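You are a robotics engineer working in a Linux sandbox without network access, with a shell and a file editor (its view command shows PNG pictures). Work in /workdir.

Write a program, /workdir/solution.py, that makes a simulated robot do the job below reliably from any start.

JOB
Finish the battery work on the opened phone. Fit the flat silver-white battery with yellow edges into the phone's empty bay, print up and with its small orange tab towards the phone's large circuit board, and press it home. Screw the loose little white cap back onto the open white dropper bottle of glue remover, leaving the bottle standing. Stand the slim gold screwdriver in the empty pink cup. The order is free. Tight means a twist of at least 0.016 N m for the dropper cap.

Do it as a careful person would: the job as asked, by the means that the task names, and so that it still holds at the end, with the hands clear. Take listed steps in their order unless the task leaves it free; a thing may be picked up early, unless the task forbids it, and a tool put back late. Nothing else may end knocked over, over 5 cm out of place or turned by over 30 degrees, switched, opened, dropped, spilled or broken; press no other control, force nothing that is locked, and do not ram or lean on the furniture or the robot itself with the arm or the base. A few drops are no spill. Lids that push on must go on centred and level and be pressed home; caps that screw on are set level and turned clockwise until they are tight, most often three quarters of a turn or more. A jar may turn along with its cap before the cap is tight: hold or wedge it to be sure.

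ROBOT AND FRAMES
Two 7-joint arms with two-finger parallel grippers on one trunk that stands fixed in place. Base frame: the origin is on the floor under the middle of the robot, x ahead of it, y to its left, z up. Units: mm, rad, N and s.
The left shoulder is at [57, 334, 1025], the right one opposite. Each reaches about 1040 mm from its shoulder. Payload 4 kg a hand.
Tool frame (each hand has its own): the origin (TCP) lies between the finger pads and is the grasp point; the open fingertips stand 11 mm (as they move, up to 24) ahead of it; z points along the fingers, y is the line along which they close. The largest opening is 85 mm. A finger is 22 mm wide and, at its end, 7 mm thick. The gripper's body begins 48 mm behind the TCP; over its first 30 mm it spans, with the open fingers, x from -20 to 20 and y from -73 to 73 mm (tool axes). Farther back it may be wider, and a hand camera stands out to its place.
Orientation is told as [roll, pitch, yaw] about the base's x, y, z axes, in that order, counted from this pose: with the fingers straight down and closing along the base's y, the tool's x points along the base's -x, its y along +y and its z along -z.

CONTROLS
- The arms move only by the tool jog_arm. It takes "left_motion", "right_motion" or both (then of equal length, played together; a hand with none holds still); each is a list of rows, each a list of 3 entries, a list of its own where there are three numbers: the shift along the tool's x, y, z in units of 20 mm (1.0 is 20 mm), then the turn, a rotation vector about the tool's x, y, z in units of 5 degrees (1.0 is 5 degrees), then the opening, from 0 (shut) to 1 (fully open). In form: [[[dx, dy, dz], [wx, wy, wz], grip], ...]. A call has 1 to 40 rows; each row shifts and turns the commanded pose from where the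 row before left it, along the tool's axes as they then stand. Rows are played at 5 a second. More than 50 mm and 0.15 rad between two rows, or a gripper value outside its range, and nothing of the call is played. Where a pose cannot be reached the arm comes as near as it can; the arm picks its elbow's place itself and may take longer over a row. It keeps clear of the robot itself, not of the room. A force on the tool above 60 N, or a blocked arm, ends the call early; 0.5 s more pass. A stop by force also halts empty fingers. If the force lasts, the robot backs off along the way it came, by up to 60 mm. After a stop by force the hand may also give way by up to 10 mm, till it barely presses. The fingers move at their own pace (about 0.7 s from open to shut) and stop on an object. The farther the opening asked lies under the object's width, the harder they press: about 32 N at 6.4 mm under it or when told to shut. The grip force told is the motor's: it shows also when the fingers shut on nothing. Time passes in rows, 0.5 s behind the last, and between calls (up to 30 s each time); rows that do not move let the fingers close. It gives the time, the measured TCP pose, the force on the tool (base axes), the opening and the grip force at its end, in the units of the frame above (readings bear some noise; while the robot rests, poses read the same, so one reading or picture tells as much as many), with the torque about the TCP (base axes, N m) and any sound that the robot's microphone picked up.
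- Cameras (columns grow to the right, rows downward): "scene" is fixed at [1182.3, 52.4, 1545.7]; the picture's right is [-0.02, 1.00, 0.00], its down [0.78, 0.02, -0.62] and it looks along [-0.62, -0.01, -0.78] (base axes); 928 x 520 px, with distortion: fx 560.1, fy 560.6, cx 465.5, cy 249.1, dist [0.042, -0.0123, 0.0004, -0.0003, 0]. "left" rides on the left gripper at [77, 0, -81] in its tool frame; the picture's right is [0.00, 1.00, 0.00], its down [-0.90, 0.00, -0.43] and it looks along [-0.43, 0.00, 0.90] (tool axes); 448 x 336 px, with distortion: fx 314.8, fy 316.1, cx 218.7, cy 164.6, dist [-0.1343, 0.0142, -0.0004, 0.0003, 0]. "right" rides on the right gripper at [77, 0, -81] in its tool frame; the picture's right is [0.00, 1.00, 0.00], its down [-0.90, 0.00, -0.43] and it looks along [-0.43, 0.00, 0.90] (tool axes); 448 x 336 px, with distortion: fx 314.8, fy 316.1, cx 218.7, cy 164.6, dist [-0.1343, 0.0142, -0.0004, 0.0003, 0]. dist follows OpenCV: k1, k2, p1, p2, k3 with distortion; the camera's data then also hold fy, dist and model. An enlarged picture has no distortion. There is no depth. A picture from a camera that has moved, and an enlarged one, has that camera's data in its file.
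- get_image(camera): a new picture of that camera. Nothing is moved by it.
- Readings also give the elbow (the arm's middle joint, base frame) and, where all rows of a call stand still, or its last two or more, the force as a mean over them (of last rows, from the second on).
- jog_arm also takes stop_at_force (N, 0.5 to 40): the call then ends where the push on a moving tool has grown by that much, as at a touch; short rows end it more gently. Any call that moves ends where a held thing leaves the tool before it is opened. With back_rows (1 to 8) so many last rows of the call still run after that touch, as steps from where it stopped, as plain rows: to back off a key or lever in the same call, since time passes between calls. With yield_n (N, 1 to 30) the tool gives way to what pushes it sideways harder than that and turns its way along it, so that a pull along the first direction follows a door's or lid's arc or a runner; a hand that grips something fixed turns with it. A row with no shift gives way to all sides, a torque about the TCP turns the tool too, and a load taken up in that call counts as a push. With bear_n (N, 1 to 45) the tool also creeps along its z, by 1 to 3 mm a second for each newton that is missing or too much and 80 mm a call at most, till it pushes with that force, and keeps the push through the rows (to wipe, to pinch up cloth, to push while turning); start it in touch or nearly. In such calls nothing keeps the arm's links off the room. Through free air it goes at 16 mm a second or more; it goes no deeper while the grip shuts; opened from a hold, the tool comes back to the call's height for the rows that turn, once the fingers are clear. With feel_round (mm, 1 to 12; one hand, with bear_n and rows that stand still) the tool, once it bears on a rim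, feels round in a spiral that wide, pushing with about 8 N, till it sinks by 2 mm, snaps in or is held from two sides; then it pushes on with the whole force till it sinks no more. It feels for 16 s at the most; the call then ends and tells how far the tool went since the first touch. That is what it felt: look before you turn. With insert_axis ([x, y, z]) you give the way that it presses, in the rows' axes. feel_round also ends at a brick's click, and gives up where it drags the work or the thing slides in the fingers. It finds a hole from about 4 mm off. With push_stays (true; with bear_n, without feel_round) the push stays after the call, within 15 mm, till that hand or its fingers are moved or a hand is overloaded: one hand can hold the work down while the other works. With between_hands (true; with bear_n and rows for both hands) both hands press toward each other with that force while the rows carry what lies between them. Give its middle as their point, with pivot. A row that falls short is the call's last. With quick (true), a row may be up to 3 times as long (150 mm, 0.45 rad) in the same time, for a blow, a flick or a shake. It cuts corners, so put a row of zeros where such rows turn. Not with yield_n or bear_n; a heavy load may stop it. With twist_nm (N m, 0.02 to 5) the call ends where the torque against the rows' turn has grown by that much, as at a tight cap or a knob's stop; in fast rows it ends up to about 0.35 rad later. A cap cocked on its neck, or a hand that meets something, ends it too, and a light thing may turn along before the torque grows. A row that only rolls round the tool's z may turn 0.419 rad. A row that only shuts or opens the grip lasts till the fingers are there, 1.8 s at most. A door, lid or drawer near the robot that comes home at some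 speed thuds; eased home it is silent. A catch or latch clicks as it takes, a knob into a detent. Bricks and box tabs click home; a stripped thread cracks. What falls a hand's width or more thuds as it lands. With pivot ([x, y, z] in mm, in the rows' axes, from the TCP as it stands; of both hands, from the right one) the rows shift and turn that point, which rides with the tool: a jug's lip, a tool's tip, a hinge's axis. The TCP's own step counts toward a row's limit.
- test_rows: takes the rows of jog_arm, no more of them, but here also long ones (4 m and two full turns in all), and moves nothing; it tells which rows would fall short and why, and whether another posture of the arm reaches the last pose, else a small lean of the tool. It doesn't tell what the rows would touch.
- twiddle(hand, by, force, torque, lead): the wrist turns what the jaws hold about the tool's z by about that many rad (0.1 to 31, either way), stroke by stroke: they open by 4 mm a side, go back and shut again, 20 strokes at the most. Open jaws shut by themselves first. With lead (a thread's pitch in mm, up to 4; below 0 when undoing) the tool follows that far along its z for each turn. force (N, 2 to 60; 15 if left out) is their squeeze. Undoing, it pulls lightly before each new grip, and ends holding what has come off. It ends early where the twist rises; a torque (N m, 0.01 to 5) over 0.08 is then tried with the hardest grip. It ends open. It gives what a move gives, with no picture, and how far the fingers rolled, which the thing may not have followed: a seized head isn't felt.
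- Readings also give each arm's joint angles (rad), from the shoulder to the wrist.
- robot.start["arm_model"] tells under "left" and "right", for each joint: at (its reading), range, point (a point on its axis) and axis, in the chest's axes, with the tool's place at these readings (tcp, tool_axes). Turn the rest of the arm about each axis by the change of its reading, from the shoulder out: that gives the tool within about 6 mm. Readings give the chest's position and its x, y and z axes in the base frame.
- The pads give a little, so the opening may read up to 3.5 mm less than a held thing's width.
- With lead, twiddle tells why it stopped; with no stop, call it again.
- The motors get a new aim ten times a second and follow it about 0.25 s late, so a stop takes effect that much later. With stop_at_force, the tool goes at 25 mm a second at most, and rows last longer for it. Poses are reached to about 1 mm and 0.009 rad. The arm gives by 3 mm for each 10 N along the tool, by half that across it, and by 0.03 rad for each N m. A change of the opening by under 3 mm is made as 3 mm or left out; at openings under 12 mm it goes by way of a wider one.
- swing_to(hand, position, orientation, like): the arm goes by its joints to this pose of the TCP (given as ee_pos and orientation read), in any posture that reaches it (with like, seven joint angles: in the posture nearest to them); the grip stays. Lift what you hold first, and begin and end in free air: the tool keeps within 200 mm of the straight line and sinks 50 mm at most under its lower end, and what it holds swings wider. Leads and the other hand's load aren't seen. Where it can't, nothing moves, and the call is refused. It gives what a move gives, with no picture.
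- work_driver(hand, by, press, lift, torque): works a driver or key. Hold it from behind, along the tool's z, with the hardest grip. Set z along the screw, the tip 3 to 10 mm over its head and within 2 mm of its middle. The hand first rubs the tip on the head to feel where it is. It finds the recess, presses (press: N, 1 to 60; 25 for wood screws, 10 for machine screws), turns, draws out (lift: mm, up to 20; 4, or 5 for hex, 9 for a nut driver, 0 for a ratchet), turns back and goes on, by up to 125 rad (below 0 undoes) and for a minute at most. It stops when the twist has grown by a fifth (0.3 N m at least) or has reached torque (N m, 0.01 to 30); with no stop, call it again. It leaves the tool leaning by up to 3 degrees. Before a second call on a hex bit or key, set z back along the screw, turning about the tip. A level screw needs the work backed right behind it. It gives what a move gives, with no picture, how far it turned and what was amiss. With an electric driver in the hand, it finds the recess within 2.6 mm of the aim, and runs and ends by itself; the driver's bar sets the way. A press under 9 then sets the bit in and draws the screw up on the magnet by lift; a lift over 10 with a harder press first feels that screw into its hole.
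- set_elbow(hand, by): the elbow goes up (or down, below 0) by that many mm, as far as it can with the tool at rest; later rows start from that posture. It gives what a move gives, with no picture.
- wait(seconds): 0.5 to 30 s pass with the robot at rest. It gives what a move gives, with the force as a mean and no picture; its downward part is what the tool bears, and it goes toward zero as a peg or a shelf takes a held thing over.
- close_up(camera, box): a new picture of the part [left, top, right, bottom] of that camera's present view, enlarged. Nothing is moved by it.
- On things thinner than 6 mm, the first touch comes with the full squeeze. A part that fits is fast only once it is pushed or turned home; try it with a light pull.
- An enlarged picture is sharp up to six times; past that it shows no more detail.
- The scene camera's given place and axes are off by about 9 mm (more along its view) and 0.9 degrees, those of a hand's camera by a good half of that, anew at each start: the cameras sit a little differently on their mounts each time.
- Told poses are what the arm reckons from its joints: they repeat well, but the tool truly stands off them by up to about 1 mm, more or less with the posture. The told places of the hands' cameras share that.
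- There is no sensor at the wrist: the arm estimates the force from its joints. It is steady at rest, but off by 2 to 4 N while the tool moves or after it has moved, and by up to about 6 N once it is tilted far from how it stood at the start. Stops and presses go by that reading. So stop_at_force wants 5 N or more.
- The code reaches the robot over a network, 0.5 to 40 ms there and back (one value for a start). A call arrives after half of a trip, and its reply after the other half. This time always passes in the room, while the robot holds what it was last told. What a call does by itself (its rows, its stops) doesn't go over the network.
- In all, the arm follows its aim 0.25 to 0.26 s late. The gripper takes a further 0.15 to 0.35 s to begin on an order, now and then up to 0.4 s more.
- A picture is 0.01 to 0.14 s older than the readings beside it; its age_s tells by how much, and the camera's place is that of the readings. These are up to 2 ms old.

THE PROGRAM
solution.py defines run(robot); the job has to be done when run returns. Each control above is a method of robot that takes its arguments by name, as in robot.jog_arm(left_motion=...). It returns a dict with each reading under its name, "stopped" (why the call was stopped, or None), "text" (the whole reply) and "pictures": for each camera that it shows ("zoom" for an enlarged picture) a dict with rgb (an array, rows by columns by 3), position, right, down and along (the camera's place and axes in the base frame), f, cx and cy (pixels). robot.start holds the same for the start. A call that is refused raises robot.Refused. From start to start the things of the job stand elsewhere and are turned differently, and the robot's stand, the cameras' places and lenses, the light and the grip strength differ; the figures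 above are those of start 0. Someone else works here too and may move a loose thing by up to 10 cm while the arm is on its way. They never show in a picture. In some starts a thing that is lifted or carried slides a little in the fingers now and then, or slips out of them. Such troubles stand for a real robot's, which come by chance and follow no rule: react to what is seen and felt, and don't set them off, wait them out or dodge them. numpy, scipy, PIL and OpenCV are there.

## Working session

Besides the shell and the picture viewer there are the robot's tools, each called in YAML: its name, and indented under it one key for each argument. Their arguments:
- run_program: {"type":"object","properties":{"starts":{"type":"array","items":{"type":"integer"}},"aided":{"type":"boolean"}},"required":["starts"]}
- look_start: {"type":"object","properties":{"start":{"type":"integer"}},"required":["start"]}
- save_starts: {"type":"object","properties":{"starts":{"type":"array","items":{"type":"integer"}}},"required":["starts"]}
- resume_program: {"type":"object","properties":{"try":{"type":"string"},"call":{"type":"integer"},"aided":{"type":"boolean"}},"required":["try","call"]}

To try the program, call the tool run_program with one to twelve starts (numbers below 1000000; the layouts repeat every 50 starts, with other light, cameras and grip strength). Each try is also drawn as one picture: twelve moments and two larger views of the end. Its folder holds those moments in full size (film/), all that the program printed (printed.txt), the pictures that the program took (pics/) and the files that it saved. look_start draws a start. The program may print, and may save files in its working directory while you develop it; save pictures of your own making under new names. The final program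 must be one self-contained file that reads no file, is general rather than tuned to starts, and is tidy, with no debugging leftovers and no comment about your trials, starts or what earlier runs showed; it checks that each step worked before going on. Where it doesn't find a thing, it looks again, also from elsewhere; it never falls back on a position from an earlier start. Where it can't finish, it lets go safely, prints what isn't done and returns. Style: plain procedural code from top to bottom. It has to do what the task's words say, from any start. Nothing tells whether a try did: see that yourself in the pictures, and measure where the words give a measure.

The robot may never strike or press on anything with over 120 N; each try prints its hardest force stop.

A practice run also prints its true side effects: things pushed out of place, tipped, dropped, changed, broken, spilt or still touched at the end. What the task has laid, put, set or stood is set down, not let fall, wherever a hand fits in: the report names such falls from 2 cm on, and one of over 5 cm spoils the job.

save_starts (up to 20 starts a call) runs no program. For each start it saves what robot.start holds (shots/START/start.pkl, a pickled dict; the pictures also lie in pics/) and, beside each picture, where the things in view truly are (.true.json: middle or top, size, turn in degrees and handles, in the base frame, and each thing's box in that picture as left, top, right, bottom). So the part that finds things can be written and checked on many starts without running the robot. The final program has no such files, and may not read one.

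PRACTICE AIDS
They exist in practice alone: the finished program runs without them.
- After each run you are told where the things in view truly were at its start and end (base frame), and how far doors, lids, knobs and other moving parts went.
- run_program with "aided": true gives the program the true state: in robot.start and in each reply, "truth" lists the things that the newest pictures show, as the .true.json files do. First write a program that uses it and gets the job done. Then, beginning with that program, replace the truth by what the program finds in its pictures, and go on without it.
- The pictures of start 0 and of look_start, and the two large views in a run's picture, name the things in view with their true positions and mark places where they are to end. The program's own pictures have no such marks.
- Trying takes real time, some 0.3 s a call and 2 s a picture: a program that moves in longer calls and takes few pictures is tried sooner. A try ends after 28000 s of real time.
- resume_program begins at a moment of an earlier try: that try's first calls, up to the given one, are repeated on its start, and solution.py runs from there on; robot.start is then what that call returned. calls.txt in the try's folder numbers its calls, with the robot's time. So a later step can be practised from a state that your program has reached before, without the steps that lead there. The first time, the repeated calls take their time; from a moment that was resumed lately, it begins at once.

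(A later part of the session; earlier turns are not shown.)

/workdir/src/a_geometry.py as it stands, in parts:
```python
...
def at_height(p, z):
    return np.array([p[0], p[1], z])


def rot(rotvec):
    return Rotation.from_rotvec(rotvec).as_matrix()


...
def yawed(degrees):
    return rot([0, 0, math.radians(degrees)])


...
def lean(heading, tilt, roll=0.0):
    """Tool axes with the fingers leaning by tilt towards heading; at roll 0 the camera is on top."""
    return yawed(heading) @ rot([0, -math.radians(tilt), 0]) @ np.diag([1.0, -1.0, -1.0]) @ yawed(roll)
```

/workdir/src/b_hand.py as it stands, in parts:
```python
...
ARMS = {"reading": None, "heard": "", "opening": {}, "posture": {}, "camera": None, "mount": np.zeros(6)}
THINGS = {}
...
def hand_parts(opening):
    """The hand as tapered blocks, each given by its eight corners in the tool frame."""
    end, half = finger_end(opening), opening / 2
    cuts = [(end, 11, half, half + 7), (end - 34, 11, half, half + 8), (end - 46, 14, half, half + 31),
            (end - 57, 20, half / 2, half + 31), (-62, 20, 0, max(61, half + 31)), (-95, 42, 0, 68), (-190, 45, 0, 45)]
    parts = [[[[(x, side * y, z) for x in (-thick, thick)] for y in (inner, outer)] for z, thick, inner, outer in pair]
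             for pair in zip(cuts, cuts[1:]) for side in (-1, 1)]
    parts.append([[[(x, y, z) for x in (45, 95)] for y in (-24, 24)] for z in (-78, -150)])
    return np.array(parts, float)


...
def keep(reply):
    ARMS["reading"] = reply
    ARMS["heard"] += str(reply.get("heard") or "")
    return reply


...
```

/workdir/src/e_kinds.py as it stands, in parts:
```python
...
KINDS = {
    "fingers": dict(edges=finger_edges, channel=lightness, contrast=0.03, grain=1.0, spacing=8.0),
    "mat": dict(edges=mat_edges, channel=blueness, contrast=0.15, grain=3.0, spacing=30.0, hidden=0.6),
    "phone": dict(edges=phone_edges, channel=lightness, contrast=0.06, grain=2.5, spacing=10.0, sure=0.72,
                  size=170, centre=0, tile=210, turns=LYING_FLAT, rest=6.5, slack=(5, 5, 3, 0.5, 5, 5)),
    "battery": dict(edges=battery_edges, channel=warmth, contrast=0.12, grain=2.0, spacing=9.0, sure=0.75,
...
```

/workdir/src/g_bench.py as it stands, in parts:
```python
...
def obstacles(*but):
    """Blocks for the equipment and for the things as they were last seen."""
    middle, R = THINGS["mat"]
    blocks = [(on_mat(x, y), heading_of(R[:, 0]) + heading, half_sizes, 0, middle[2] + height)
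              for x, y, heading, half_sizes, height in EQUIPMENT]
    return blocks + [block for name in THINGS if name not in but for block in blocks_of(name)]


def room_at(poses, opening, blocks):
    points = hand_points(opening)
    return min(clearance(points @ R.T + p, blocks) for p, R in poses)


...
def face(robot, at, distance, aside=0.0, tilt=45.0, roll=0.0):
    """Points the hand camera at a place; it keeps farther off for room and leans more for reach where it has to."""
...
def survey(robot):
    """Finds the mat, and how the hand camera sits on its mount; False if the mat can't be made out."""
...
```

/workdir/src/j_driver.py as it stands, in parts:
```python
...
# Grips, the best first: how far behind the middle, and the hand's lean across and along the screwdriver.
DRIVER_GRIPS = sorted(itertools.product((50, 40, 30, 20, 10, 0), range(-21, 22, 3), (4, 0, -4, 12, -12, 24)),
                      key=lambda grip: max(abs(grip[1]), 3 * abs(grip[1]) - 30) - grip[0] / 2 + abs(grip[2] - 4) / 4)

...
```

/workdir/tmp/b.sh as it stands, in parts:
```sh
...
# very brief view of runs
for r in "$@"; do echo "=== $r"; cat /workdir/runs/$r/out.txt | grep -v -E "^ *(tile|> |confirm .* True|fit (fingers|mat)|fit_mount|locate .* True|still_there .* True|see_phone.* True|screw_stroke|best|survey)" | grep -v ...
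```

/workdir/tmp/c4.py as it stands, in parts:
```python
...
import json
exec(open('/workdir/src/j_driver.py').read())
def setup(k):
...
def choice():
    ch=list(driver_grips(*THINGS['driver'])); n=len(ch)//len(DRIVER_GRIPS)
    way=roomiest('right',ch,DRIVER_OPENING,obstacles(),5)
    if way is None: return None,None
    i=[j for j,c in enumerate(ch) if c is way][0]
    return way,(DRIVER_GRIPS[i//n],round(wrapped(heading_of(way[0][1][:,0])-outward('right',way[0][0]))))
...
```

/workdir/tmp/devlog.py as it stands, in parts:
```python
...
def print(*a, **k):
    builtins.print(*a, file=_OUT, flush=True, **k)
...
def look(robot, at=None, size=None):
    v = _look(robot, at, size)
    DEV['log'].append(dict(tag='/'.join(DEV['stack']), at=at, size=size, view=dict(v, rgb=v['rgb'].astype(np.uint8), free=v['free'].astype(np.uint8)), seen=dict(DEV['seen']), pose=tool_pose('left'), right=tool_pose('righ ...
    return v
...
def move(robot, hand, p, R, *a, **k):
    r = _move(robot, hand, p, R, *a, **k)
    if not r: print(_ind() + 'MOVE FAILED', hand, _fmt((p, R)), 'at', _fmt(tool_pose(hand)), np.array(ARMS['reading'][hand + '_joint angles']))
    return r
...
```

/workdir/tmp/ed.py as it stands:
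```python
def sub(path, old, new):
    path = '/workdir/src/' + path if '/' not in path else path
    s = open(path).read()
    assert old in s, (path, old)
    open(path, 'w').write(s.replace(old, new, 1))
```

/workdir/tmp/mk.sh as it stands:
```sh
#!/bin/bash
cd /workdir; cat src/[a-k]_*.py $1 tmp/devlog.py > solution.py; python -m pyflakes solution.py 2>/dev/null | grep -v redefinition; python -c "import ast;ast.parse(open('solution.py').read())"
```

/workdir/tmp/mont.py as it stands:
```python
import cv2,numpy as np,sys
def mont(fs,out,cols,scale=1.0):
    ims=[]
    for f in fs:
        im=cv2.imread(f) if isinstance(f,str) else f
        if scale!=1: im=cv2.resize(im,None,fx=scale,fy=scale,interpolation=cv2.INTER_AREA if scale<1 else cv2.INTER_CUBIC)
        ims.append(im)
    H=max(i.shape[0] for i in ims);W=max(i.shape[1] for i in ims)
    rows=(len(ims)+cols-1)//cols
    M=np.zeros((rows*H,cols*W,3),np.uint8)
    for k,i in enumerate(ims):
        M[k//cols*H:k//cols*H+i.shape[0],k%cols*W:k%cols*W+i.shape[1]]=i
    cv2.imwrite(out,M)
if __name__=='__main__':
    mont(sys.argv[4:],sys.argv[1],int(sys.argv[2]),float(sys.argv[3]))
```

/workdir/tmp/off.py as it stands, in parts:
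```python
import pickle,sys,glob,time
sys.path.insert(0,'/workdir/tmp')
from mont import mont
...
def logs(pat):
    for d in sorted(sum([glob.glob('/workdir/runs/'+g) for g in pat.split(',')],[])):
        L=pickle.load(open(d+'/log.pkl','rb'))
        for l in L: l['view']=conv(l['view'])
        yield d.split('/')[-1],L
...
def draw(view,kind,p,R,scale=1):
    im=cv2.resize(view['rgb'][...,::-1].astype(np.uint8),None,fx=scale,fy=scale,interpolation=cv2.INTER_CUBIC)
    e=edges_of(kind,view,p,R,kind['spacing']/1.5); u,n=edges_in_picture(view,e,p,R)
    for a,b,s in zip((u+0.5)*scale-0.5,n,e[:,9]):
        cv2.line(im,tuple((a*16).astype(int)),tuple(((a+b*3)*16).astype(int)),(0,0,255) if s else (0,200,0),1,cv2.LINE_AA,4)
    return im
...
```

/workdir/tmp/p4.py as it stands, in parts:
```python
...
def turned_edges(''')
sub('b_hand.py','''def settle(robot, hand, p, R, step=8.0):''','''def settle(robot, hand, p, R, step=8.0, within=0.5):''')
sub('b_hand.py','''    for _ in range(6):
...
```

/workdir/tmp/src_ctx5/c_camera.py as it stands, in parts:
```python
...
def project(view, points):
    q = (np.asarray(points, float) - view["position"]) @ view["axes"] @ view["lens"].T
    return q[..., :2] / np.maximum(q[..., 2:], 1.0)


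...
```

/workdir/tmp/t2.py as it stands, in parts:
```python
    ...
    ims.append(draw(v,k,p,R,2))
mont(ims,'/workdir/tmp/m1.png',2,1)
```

```bash
cd /workdir && for k in 1 5 7 9; do echo "== $k"; grep -E "GRIP|HELD|STOPPED|Error" runs/027_start$k/out.txt | sed -E 's/ +/ /g; s/\.0([], ])/\1/g; s/True //; s/\[0, //; s/HELD//' | cut -c1-70 | awk '{printf "%s%s", $0, (NR%3?" | ":"\n")}'; echo; done
```

```text
== 1
GRIP [-5.39 0.79 0.55] 22.4 |   0, 30] [ 0.62 -0.97 0.13] 0 22.4 41.9 45.0 |   -60, 0] [-0.44 -0.99 -0.83] 1 22.4 41.7 46.8
  60, 0] [-0.47 -1.06 -0.69] 2 22.4 41.8 48.6 |   -60, 0] [-0.45 -0.51 -1.14] 2 22.4 42.2 50.4 |   60, 0] [-1.19 -1.11 -0.62] 2 22.4 42.2 52.1
  -60, 0] [-0.97 -0.58 -0.98] 2 22.4 41.3 53.9 |   60, 0] [-0.82 -1.2 -0.95] 2 22.4 42.4 55.7 |   -60, 0] [-0.51 -0.32 -1.06] 2 22.4 42 57.5
  60, 0] [-1.21 -1.21 -0.49] 2 22.4 41.8 59.3 | STOPPED: stopped in row 5 (left hand): the held thing left the tool; t |   False -60, 0] [-41.95 -9.39 2.91] 90 10 0 60.5

== 5
GRIP [-6.3 -0.42 0.69] 22.4 |   0, 30] [ 0.47 -0.28 -0.65] 0 22.4 43.7 45.4 |   -60, 0] [ 0.3 -0.48 -0.53] 0 22.4 43.7 47.1
  60, 0] [-0.23 -0.38 -0.08] 0 22.4 43.9 48.9 |   -60, 0] [-0.25 -0.4 0.22] 0 22.4 43.7 50.6 |   60, 0] [-0.29 0.01 0.16] 0 22.4 43.8 52.4
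  -60, 0] [ 0.23 -0.18 -0.29] 0 22.4 43.9 54.1 |   60, 0] [ 0.33 0.11 -0.34] 0 22.4 44.3 55.9 |   -60, 0] [-0.77 0.09 0.85] 0 22.4 43.6 57.7
  60, 0] [-2.55 -0.07 3.08] 0 22.4 44.1 59.4 |   -60, 0] [-2.47 0.46 2.7 ] 0 22.4 43.4 61.2 |   60, 0] [-2.75 -0.08 2.2 ] 0 22.4 43.7 63.0
GRIP [-5.86 -1. 0.91] 22.4 |   0, 30] [-0.39 0.5 -0.72] 1 22.4 44.5 91.5 |   -60, 0] [ 0.06 -0.01 0.28] 1 22.4 43.5 93.3
  60, 0] [-0.99 -0.03 0.11] 1 22.4 44.1 95.0 |   -60, 0] [-0.28 0.75 -0.12] 1 22.4 43.3 96.8 |   60, 0] [-0.62 0.44 0.25] 1 22.4 44 98.5
  -60, 0] [-0.12 0.66 -0.4 ] 1 22.4 43.7 100.3 |   60, 0] [0.1 1.11 0.01] 1 22.4 44.2 102.0 |   -60, 0] [0.17 0.48 0.26] 1 22.4 43.8 103.8
  60, 0] [-0.39 0.44 0.06] 1 22.4 44 105.6 |   -60, 0] [-3.15 0.23 2.36] 0 22.4 43.9 107.3 |   60, 0] [-4.27 0.62 3.36] 0 22.4 43.7 109.1
GRIP [-5.34 -0.94 1.37] 22.4 |   0, 30] [-0.86 0.2 -0.35] 1 22.4 43.4 138.9 |   -60, 0] [-0.93 0.01 -0.44] 1 22.4 43.9 140.6
  60, 0] [ 0.15 0.42 -0.26] 1 22.4 44.2 142.4 |   -60, 0] [-0.51 0.79 -0.57] 1 22.4 43.3 144.2 |   60, 0] [-0.13 0.35 -0.43] 1 22.4 43.9 145.9
  -60, 0] [-0.44 0.77 -0.49] 0 22.4 43.8 147.7 |   60, 0] [-0.53 0.29 -0.75] 0 22.4 43.3 149.4 |   -60, 0] [-0.89 0.5 -0.55] 0 22.4 43.8 151.2
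  60, 0] [-0.39 0.18 -0.74] 0 22.4 43.4 152.9 |   -60, 0] [-0.1 0.3 0.08] 0 22.4 43.4 154.7 |   60, 0] [-1.08 0.1 -0.31] 0 22.4 43.6 156.5

== 7
GRIP [-6.28 0.6 -0.08] 22.4 |   0, 30] [ 0.03 -0.06 -0.39] 0 22.4 33.7 45.3 |   -60, 0] [-0.1 -0.38 -0.08] 0 22.4 33.9 47.0
  60, 0] [-0.24 -0.47 -0.1 ] 0 22.4 33.4 48.8 |   -60, 0] [-0.03 0.32 -0.15] 0 22.4 34.3 50.5 |   60, 0] [ 0.12 -0.4 -0.13] 0 22.4 34.2 52.2
  -60, 0] [-0.21 -0.26 -0.22] 0 22.4 34.1 54.0 |   60, 0] [-0.43 0.02 0.14] 0 22.4 33.4 55.7 |   -60, 0] [0.55 0.31 0.55] 0 22.4 33.8 57.5
  60, 0] [-0.39 -0.56 -0.12] 0 22.4 34.4 59.2 |   -60, 0] [ 0.46 -0.35 0.12] 0 22.4 33.9 61.0 |   60, 0] [-0.23 -0.19 0.07] 0 22.4 33.5 62.7
GRIP [-5.11 0.78 1.19] 22.4 |   0, 30] [ 0.05 -0.49 -0.08] 0 22.4 33.9 92.4 | STOPPED: stopped in row 5 (left hand): the held thing left the tool; t
  False -60, 0] [-26.78 -26.81 7.08] 0 9.9 0 93.7 | GRIP [-5.13 0.27 1.8 ] 22.1 |   0, 30] [ 0.04 -0.07 -0.4 ] 0 22.1 33.5 112.5
  -60, 0] [-0.26 0.12 0.02] 0 22.4 33.3 114.2 |   60, 0] [ 0.2 0.48 -0.83] 1 22.1 33.5 116.0 |   -60, 0] [-0.44 -0.27 -0.83] 1 22.1 33.6 117.7
  60, 0] [-0.29 0.35 -1.11] 1 22.1 33.5 119.4 |   -60, 0] [-0.56 0.3 -0.49] 1 22.1 33.5 121.2 |   60, 0] [-0.35 0.45 -1.03] 1 22.1 33.9 122.9
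  -60, 0] [-0.65 0.28 -1.08] 1 22.1 33.2 124.6 |   60, 0] [ 0.01 0.25 -1.37] 1 22.1 33.8 126.4 |   -60, 0] [-0.03 0.21 -0.95] 1 22.1 34 128.1
  60, 0] [-0.5 0.81 -1.36] 1 22.1 34.3 129.8 | 
== 9
GRIP [-39.35 8.89 -39.49] 10.2 |   0, 30] [-18.3 -1.94 16.65] 0 10.2 0 47.6 | GRIP [-13.32 0.3 4.15] 22.4
  0, 30] [ 1.03 -0.5 -0.91] 0 22.4 26.2 64.3 |   -60, 0] [ 1.62 -0.19 -0.54] 0 22.4 25.9 66.1 |   60, 0] [ 1.88 -0.17 -1.14] 0 22.4 25.6 67.9
  -60, 0] [ 2.14 -0.9 -1.13] 0 22.4 25.2 69.7 |   60, 0] [ 2.2 -0.4 -1.09] 0 22.4 26.1 71.6 |   -60, 0] [ 1.69 -0.8 -1.79] 0 22.4 25.8 73.4
  60, 0] [ 2.14 -0.29 -1.16] 0 22.4 25.3 75.2 |   -60, 0] [ 1.84 -0.62 -1.63] 0 22.4 26.2 77.0 |   60, 0] [ 2.29 -0.21 -1.14] 0 22.4 25.5 78.8
  -60, 0] [ 2.35 -1.02 -1.2 ] 0 22.4 25.8 80.5 |   60, 0] [ 2.3 -0.37 -1.58] 0 22.4 25.7 82.3 | GRIP [-5.45 -0.12 0.96] 22.4
  0, 30] [-0.1 0.15 -0.25] 0 22.4 25.6 106.1 |   -60, 0] [-0.63 0.07 0.04] 1 22.4 25.5 107.9 |   60, 0] [-0.78 -0.38 -0.43] 1 22.4 25.7 109.7
  -60, 0] [ 0.23 -0.09 -0.17] 1 22.4 25.9 111.5 |   60, 0] [-0.58 -0.42 -1.13] 1 22.4 25.9 113.3 |   -60, 0] [-0.17 -0.29 0.14] 1 22.4 25.9 115.0
  60, 0] [ 0.19 -0.14 -0.67] 1 22.4 25.5 116.8 |   -60, 0] [-0.09 0.25 -0.23] 1 22.4 26.1 118.6 |   60, 0] [-0.04 0.3 -0.81] 0 22.4 25.8 120.4
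  -60, 0] [-0.39 0.16 -0.13] 0 22.4 25.4 122.2 |   60, 0] [-0.33 0.23 0.09] 0 22.4 25.7 124.0 | 
```

```bash
cd /workdir && sed -n '/DROPPED/,$p' runs/026_start5/out.txt | sed -E 's/ +/ /g' | cut -c1-120 | head -50; python - <<'EOF'
import sys; sys.path.insert(0,'/workdir/tmp')
from off import *
ims=[]
for name,L in logs('026_start5,026_start18,026_start9,026_start7'):
    idx=[i for i,l in enumerate(L) if 'confirm:driver' in l['tag']]
    print(name,idx)
    pick={'026_start5':idx[4:8],'026_start18':idx[4:7],'026_start9':idx[-1:],'026_start7':idx[-1:]}[name]
    for i in pick:
        l=L[i]; r=l['best'][-1][-1]
        im=draw(l['view'],KINDS['driver'],r[0],r[1]); cv2.putText(im,'%s #%d %.2f'%(name[-7:],i,r[2]),(3,14),0,0.5,(0,0,255),1); ims.append(im)
mont(ims,'/workdir/tmp/m1.png',3,0.9)
EOF
```

```text
DROPPED at [811.5, -160.4, 912.6]
 stand_driver -> False t 148.9
 > put_back t 148.9 call 96
 put_back -> None t 148.9
 best cup ([ 824.73 -110.53 762.67] E[-0.1 -0. 0. ] 0.95) #33
 best driver ([842.68 -95.63 815.02] E[-179.1 -29.4 -20. ] 0.35) #33
 best cup ([ 824.71 -110.37 762.62] E[-0.1 -0. 0. ] 0.93) #34
 best driver ([840.41 -95.12 814.59] E[-177.3 -18.9 -40. ] 0.40) #34
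 driver_in_cup -> False t 164.8
 > locate <<run_path>.Dropper object at 0x7f13befc17f0> cup t 164.8 call 104
 best cup ([ 825.08 -110.65 762.63] E[-0.1 -0. -0. ] 0.94) #35
 best cup ([ 824.83 -110.68 762.56] E[-0. 0. -0.] 0.91) #36
 confirm <<run_path>.Dropper object at 0x7f13befc17f0> cup -> True t 169.9
 locate <<run_path>.Dropper object at 0x7f13befc17f0> cup -> True t 169.9
 > locate <<run_path>.Dropper object at 0x7f13befc17f0> driver t 169.9 call 108
 best driver ([ 798.17 -130.85 767.32] E[-0.8 89.8 90.9] 0.73) #37
 best driver ([ 797.94 -133.85 767.29] E[-0.3 89.8 90.4] 0.71) #38
 confirm <<run_path>.Dropper object at 0x7f13befc17f0> driver -> False t 174.3
 tile driver ([ 799.21 -145.02 767.24] E[-1.2 89.2 91.3] 0.93) #39
 best driver ([ 800.61 -146.13 764.42] E[179.1 89.9 -89. ] 0.89) #40
 best driver ([ 799.44 -146.95 764.23] E[-0.5 89.5 90.5] 0.89) #41
 confirm <<run_path>.Dropper object at 0x7f13befc17f0> driver -> True t 182.4
 locate <<run_path>.Dropper object at 0x7f13befc17f0> driver -> True t 182.4
 > pick_driver t 185.5 call 119
 best driver ([ 798.41 -147.82 764.4 ] E[-179.1 89.9 -89. ] 0.30) #42
 still_there <<run_path>.Dropper object at 0x7f13befc17f0> driver -> False t 193.7
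 pick_driver -> None t 193.7
 > locate <<run_path>.Dropper object at 0x7f13befc17f0> cup t 206.1 call 129
 best cup ([ 824.81 -110.94 762.63] E[-0.1 -0. -0. ] 0.94) #43
 best cup ([ 824.83 -110.43 762.57] E[-0.1 0.1 -0. ] 0.91) #44
 confirm <<run_path>.Dropper object at 0x7f13befc17f0> cup -> True t 210.9
 locate <<run_path>.Dropper object at 0x7f13befc17f0> cup -> True t 210.9
 > locate <<run_path>.Dropper object at 0x7f13befc17f0> driver t 210.9 call 133
 best driver ([ 800.27 -145.64 764.37] E[-0.9 90. 91. ] 0.90) #45
 best driver ([ 800.35 -147.36 764.26] E[-1.1 89.5 91.2] 0.84) #46
 confirm <<run_path>.Dropper object at 0x7f13befc17f0> driver -> True t 215.1
 locate <<run_path>.Dropper object at 0x7f13befc17f0> driver -> True t 215.1
 > pick_driver t 218.2 call 138
 best driver ([ 798.13 -147.18 764.36] E[-177.1 90. -86.7] 0.27) #47
 still_there <<run_path>.Dropper object at 0x7f13befc17f0> driver -> False t 226.4
 pick_driver -> None t 226.4
 > locate <<run_path>.Dropper object at 0x7f13befc17f0> cup t 238.5 call 148
 best cup ([ 824.72 -110.67 762.57] E[-0.1 -0. -0. ] 0.94) #48
 best cup ([ 824.71 -110.46 762.53] E[-0. 0.1 -0. ] 0.91) #49
 confirm <<run_path>.Dropper object at 0x7f13befc17f0> cup -> True t 243.3
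 locate <<run_path>.Dropper object at 0x7f13befc17f0> cup -> True t 243.3
 > locate <<run_path>.Dropper object at 0x7f13befc17f0> driver t 243.3 call 152
 best driver ([ 800.44 -145.74 764.33] E[-0.8 89.9 90.9] 0.93) #50
 best driver ([ 800.29 -147.2 764.23] E[-1. 89.6 91.1] 0.89) #51
 confirm <<run_path>.Dropper object at 0x7f13befc17f0> driver -> True t 247.5
026_start18 [17, 18, 25, 26, 33, 34, 38, 39, 43, 44, 48, 49, 53, 54, 61, 62]
026_start5 [21, 22, 29, 30, 37, 38, 40, 41, 45, 46, 50, 51, 55, 56, 60, 61, 65, 66]
026_start7 [21, 22, 29, 30]
026_start9 [17, 18, 25, 26]
```

View /workdir/tmp/m1.png

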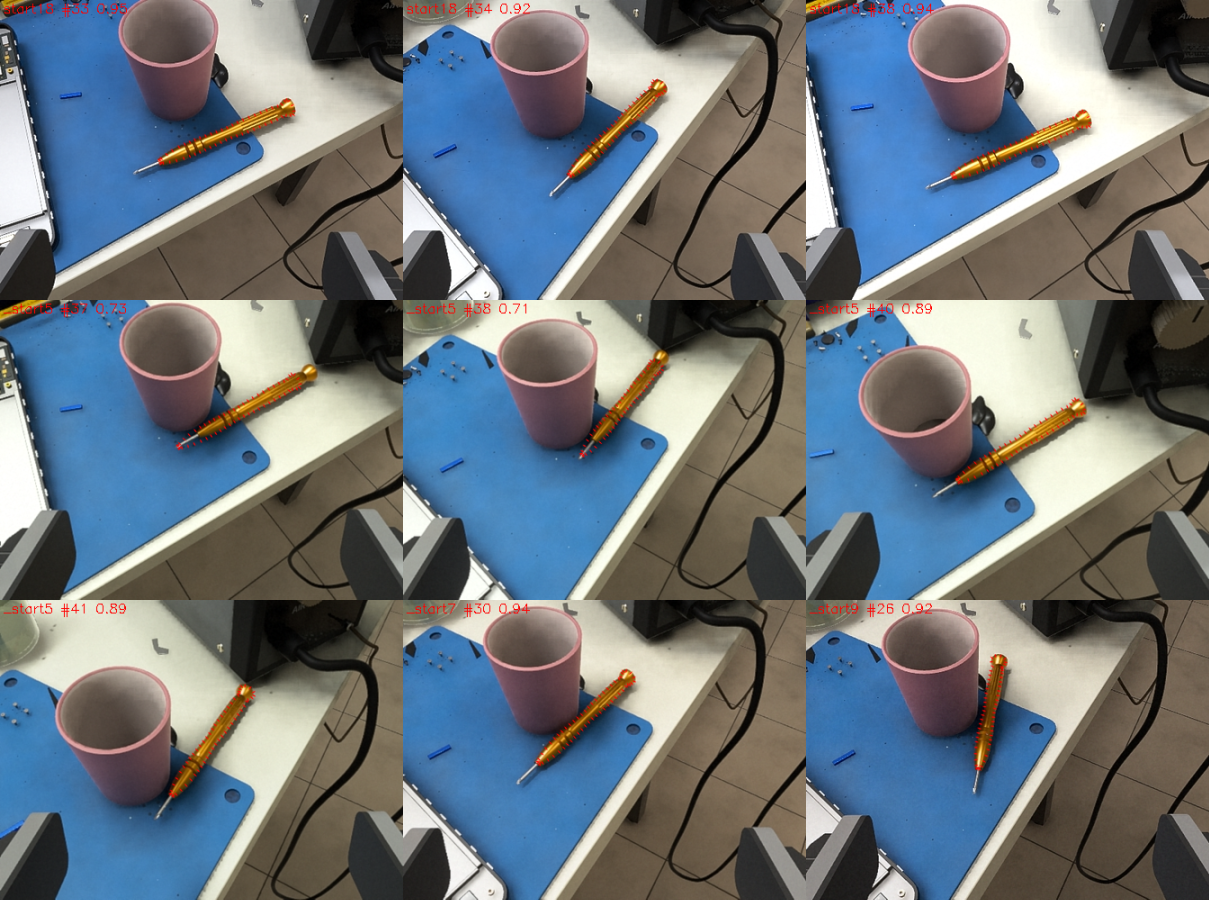

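```bash
cd /workdir && python - <<'EOF'
import sys; sys.path.insert(0,'/workdir/tmp')
from ed import sub
sub('b_hand.py','''            (end - 57, 20, half / 2, half + 31), (-62, 20, 0, max(61, half + 31)), (-95, 42, 0, 68), (-190, 45, 0, 45)]
    parts = [[[[(x, side * y, z) for x in (-thick, thick)] for y in (inner, outer)] for z, thick, inner, outer in pair]
             for pair in zip(cuts, cuts[1:]) for side in (-1, 1)]
    parts.append([[[(x, y, z) for x in (45, 95)] for y in (-24, 24)] for z in (-78, -150)])
    return np.array(parts, float)
''','''            (end - 57, 20, half / 2, half + 31), (-62, 20, 0, max(61, half + 31)), (-95, 20, 0, 45 + 0.6 * half), (-220, 32, 0, 45)]
    parts = [[[[(x, side * y, z) for x in (-thick, thick)] for y in (inner, outer)] for z, thick, inner, outer in pair]
             for pair in zip(cuts, cuts[1:]) for side in (-1, 1)]
    for xs, side, zs in (((-40, 40), 27, (-90, -135)), ((-45, 45), 27, (-135, -220)), ((45, 95), 24, (-78, -150))):
        parts.append([[[(x, y, z) for x in xs] for y in (-side, side)] for z in zs])
    return np.array(parts, float)
''')
EOF
python - <<'EOF'
import sys; sys.path.insert(0,'/workdir/tmp')
from off import *
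ims=[]
for name,L in logs('026_start5,026_start18'):
    idx=[i for i,l in enumerate(L) if 'still_there:driver' in l['tag'] or l['tag'].endswith('stand_driver')]
    print(idx)
    for i in idx[:3] if name.endswith('5') else idx[-3:]:
        l=L[i]; v=l['view']; p,R=l['right']
        im=v['rgb'][...,::-1].astype(np.uint8).copy()
        for part in hand_parts(17 if 'pick' in l['tag'] else 11):
            u=np.clip(project(v,part.reshape(-1,3)@R.T+p),-5000,5000).astype(np.int32)
            cv2.polylines(im,[cv2.convexHull(u)],True,(0,255,0),1)
        ims.append(im)
mont(ims,'/workdir/tmp/m1.png',3,0.9)
EOF
ls runs/026_start18/film
```

```text
[19, 27, 35, 40, 45, 50, 55, 63, 65]
[23, 31, 42, 47, 52, 57, 62, 67]
00_0s.png
01_20s.png
02_36s.png
03_63s.png
04_88s.png
05_108s.png
06_138s.png
07_163s.png
08_207s.png
09_260s.png
10_305s.png
11_370s.png
```

View /workdir/tmp/m1.png

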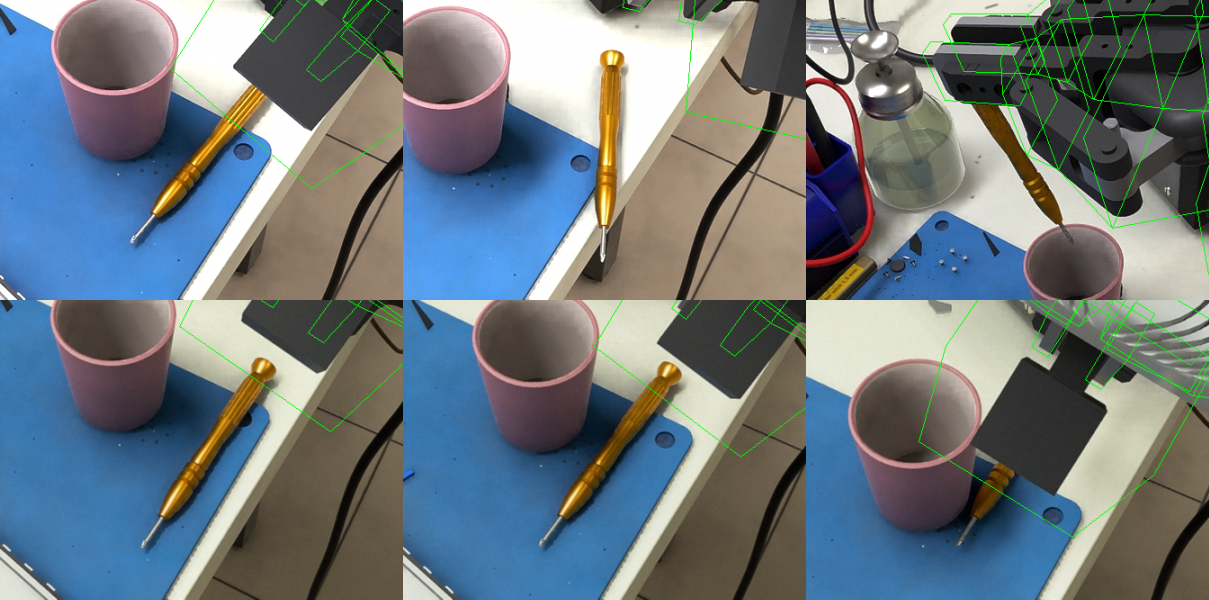

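```bash
cd /workdir && cat > tmp/t_body.py <<'EOF'


def run(robot):
    keep(robot.start); survey(robot)
    ARMS['opening']['right'] = 17.0
    face(robot, np.array([640., -150, 980]), 380, 0, 80)
    for roll in (-35, 10, 55):
        move(robot, 'right', np.array([640., -150, 890]), lean(0, 0, roll)); look(robot)
EOF
tmp/mk.sh tmp/t_body.py
```

```text
(no output)
```

run_program:
  starts: [2]
  aided: true

```text
start 2: the program ran to its end; ended at 42 s after 25 calls; force stops 0; side effects: none; picture: runs/028_start2/film.png
truly, at the start (base frame, mm): opened phone middle [901.0, -87.0, 772.0], turned -99.0 degrees; glue remover bottle middle [944.0, 150.0, 779.0], turned -49.0 degrees; precision screwdriver middle [825.0, -203.0, 767.0], turned 0.0 degrees; cup top [907.0, -193.0, 767.0], turned -115.0 degrees; near clamp screw middle [836.0, 243.0, 772.0], turned to -0.0 degrees (shut -3240.0, open 3240.0); dropper cap middle [840.0, 150.0, 770.0], turned -90.0 degrees
truly, at the end (base frame, mm): opened phone middle [901.0, -87.0, 772.0], turned -99.0 degrees; glue remover bottle middle [944.0, 150.0, 779.0], turned -49.0 degrees; precision screwdriver middle [825.0, -203.0, 767.0], turned 0.0 degrees; cup top [907.0, -193.0, 767.0], turned -115.0 degrees; charging port board middle [832.0, -76.0, 768.0], turned -99.0 degrees; pen cup middle [907.0, -193.0, 793.0], turned -115.0 degrees; glue wad middle [881.0, -244.0, 763.0], turned -91.0 degrees; repair mat middle [901.0, -74.0, 761.0], turned -88.0 degrees; phone battery middle [867.0, 35.0, 765.0], turned -90.0 degrees; hot air handpiece middle [830.0, -439.0, 854.0], turned -108.0 degrees; main board middle [956.0, -96.0, 776.0], turned -99.0 degrees; glue scrap middle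 [956.0, -228.0, 763.0], turned -90.0 degrees; earthing lead middle [794.0, -400.0, 701.0]; steel bracket middle [928.0, -308.0, 760.0], turned -90.0 degrees; hot air station middle [888.0, -401.0, 843.0], turned -114.0 degrees; phone back cover middle [962.0, -44.0, 767.0], turned -87.0 degrees
truly, parts that move: near clamp screw turns from -3240 (shut) to 3240 (open) degrees: -0 at the start, -0 to -0 on the way, -0 at the end; warm preset key slides from 0 (shut) to 2 (open) mm: -0 at the start, -0 to -0 on the way, -0 at the end; station power switch turns from -12 (shut) to 12 (open) degrees: 12 at the start, 12 to 12 on the way, 12 at the end; air flow dial turns from 0 (shut) to 240 (open) degrees: 120 at the start, 120 to 120 on the way, 120 at the end; near holder jaw slides from -18 (shut) to 18 (open) mm: 0 at the start, 0 to 0 on the way, 0 at the end; far holder jaw slides from -18 (shut) to 18 (open) mm: 0 at the start, 0 to 0 on the way, 0 at the end
```

```bash
cd /workdir && python - <<'EOF'
import sys; sys.path.insert(0,'/workdir/tmp')
from off import *
ims=[]
for name,L in logs('028_start2'):
    for l in L[-3:]:
        v=l['view']; p,R=l['right']
        im=cv2.resize(np.clip(255*(v['rgb'][...,::-1]/255)**0.7,0,255).astype(np.uint8),None,fx=2,fy=2,interpolation=cv2.INTER_CUBIC)
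        for part in hand_parts(17):
            u=np.clip(project(v,part.reshape(-1,3)@R.T+p)*2,-5000,5000).astype(np.int32)
            cv2.polylines(im,[cv2.convexHull(u)],True,(0,255,0),1)
        ims.append(im[:,200:700])
mont(ims,'/workdir/tmp/m1.png',3,1.0)
EOF
```

```text
(no output)
```

View /workdir/tmp/m1.png

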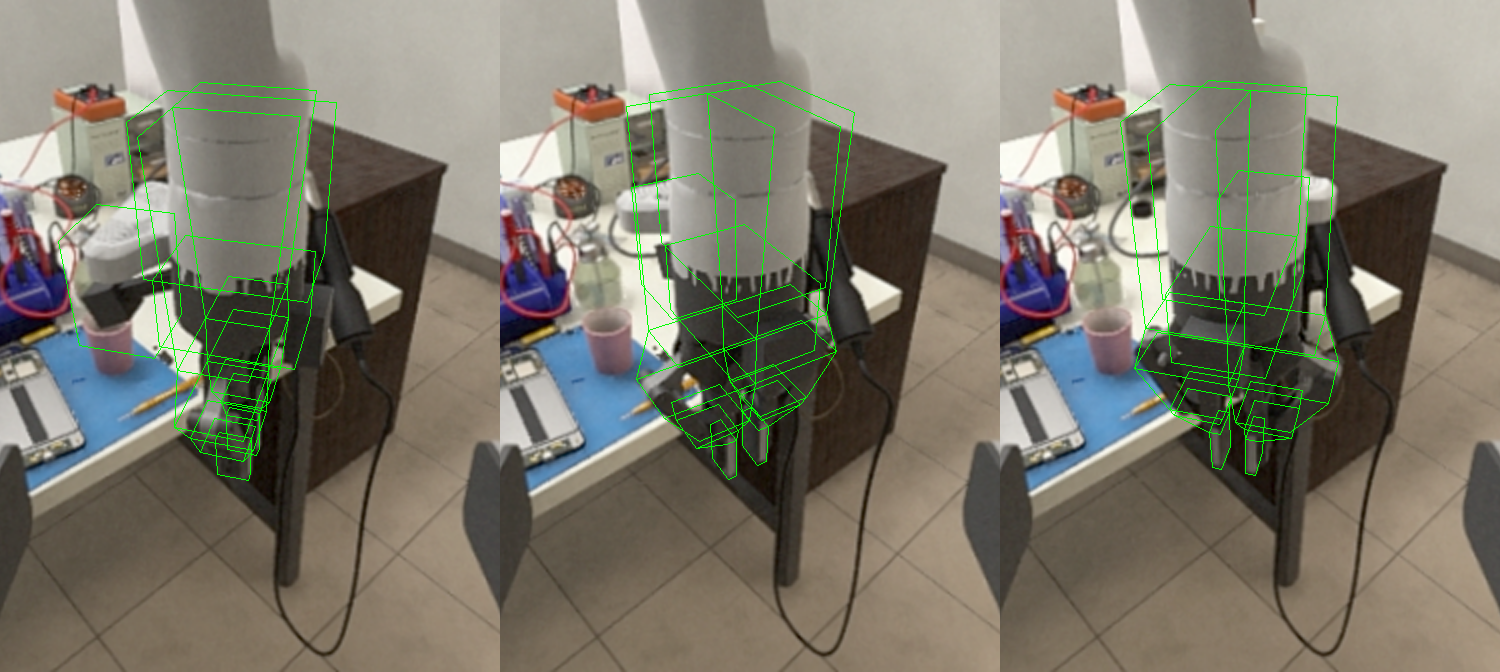

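```bash
cd /workdir && python - <<'EOF'
import sys; sys.path.insert(0,'/workdir/tmp')
from ed import sub
sub('b_hand.py','((45, 95), 24, (-78, -150))','((45, 95), 24, (-78, -180))')
sub('j_driver.py','(4, 0, -4, 12, -12, 24)','(4, 0, 8, -4, 12, -8, -12, 18, 24)')
sub('j_driver.py','max(abs(grip[1]), 3 * abs(grip[1]) - 30) - grip[0] / 2 + abs(grip[2] - 4) / 4','abs(grip[1]) - grip[0] / 3 + abs(grip[2] - 4) / 6')
EOF
cd tmp; sed -i 's/obstacles(),5)/obstacles(),3)/' c4.py; python c4.py | cut -c1-75 | awk 'NR<4 || /18 |36 /'; python c4.py | grep -o '((.*), [-0-9]*)' | cut -d')' -f1 | sort | uniq -c; cat > c8.py <<'EOF'
from c4 import *
for k,p,h in ((1,(816,-198),118),(5,(799,-145),91),(9,(799,-167),114),(7,(850,-160),85),(5,(787,-107),88),(1,(782,-174),88),(18,(813,-137),118),(18,(833,-116),87)):
    o,c=setup(k); THINGS['driver']=at_height(p,767.3),yawed(h)@rot([0,math.pi/2,0])
    way,key=choice(); print(k,p-o[:2],h,key,way and round(room_at(way,17,obstacles()),1))
EOF
python c8.py
```

```text
0 [ 0. 50.] [ 856. -157.] ((50, -6, 4), 76) room 10.5 0.0s (61, 21)
1 [0. 0.] [ 825. -160.] ((50, -6, 4), 80) room 4.7 0.0s (61, 23)
2 [ 50. -50.] [ 857. -143.] ((50, -12, 4), 85) room 18.6 0.1s (61, 28)
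18 [50. 50.] [ 825. -160.] ((50, -15, 4), 78) room 11.2 0.0s (61, 21)
36 [50. 50.] [ 848. -148.] ((50, -15, 4), 78) room 19.8 0.0s (61, 28)
      4 ((50, -12, 4
      4 ((50, -12, 8
      2 ((50, -15, 4
     28 ((50, -6, 4
      2 ((50, 0, 0
1 [ 816. -198.] 118 ((20, -21, -12), 105) 0.4
5 [ 799. -195.] 91 ((40, -15, -12), 77) 3.4
9 [ 799. -167.] 114 ((50, -21, -8), 102) 0.3
7 [ 800. -160.] 85 ((50, -18, 4), 77) 11.1
5 [ 787. -157.] 88 ((50, -9, 4), 75) 6.1
1 [ 782. -174.] 88 ((50, -9, 0), 80) 5.2
18 [ 763. -187.] 118 ((50, -15, -12), 104) 8.5
18 [ 783. -166.] 87 ((50, -15, 4), 76) 5.6
```

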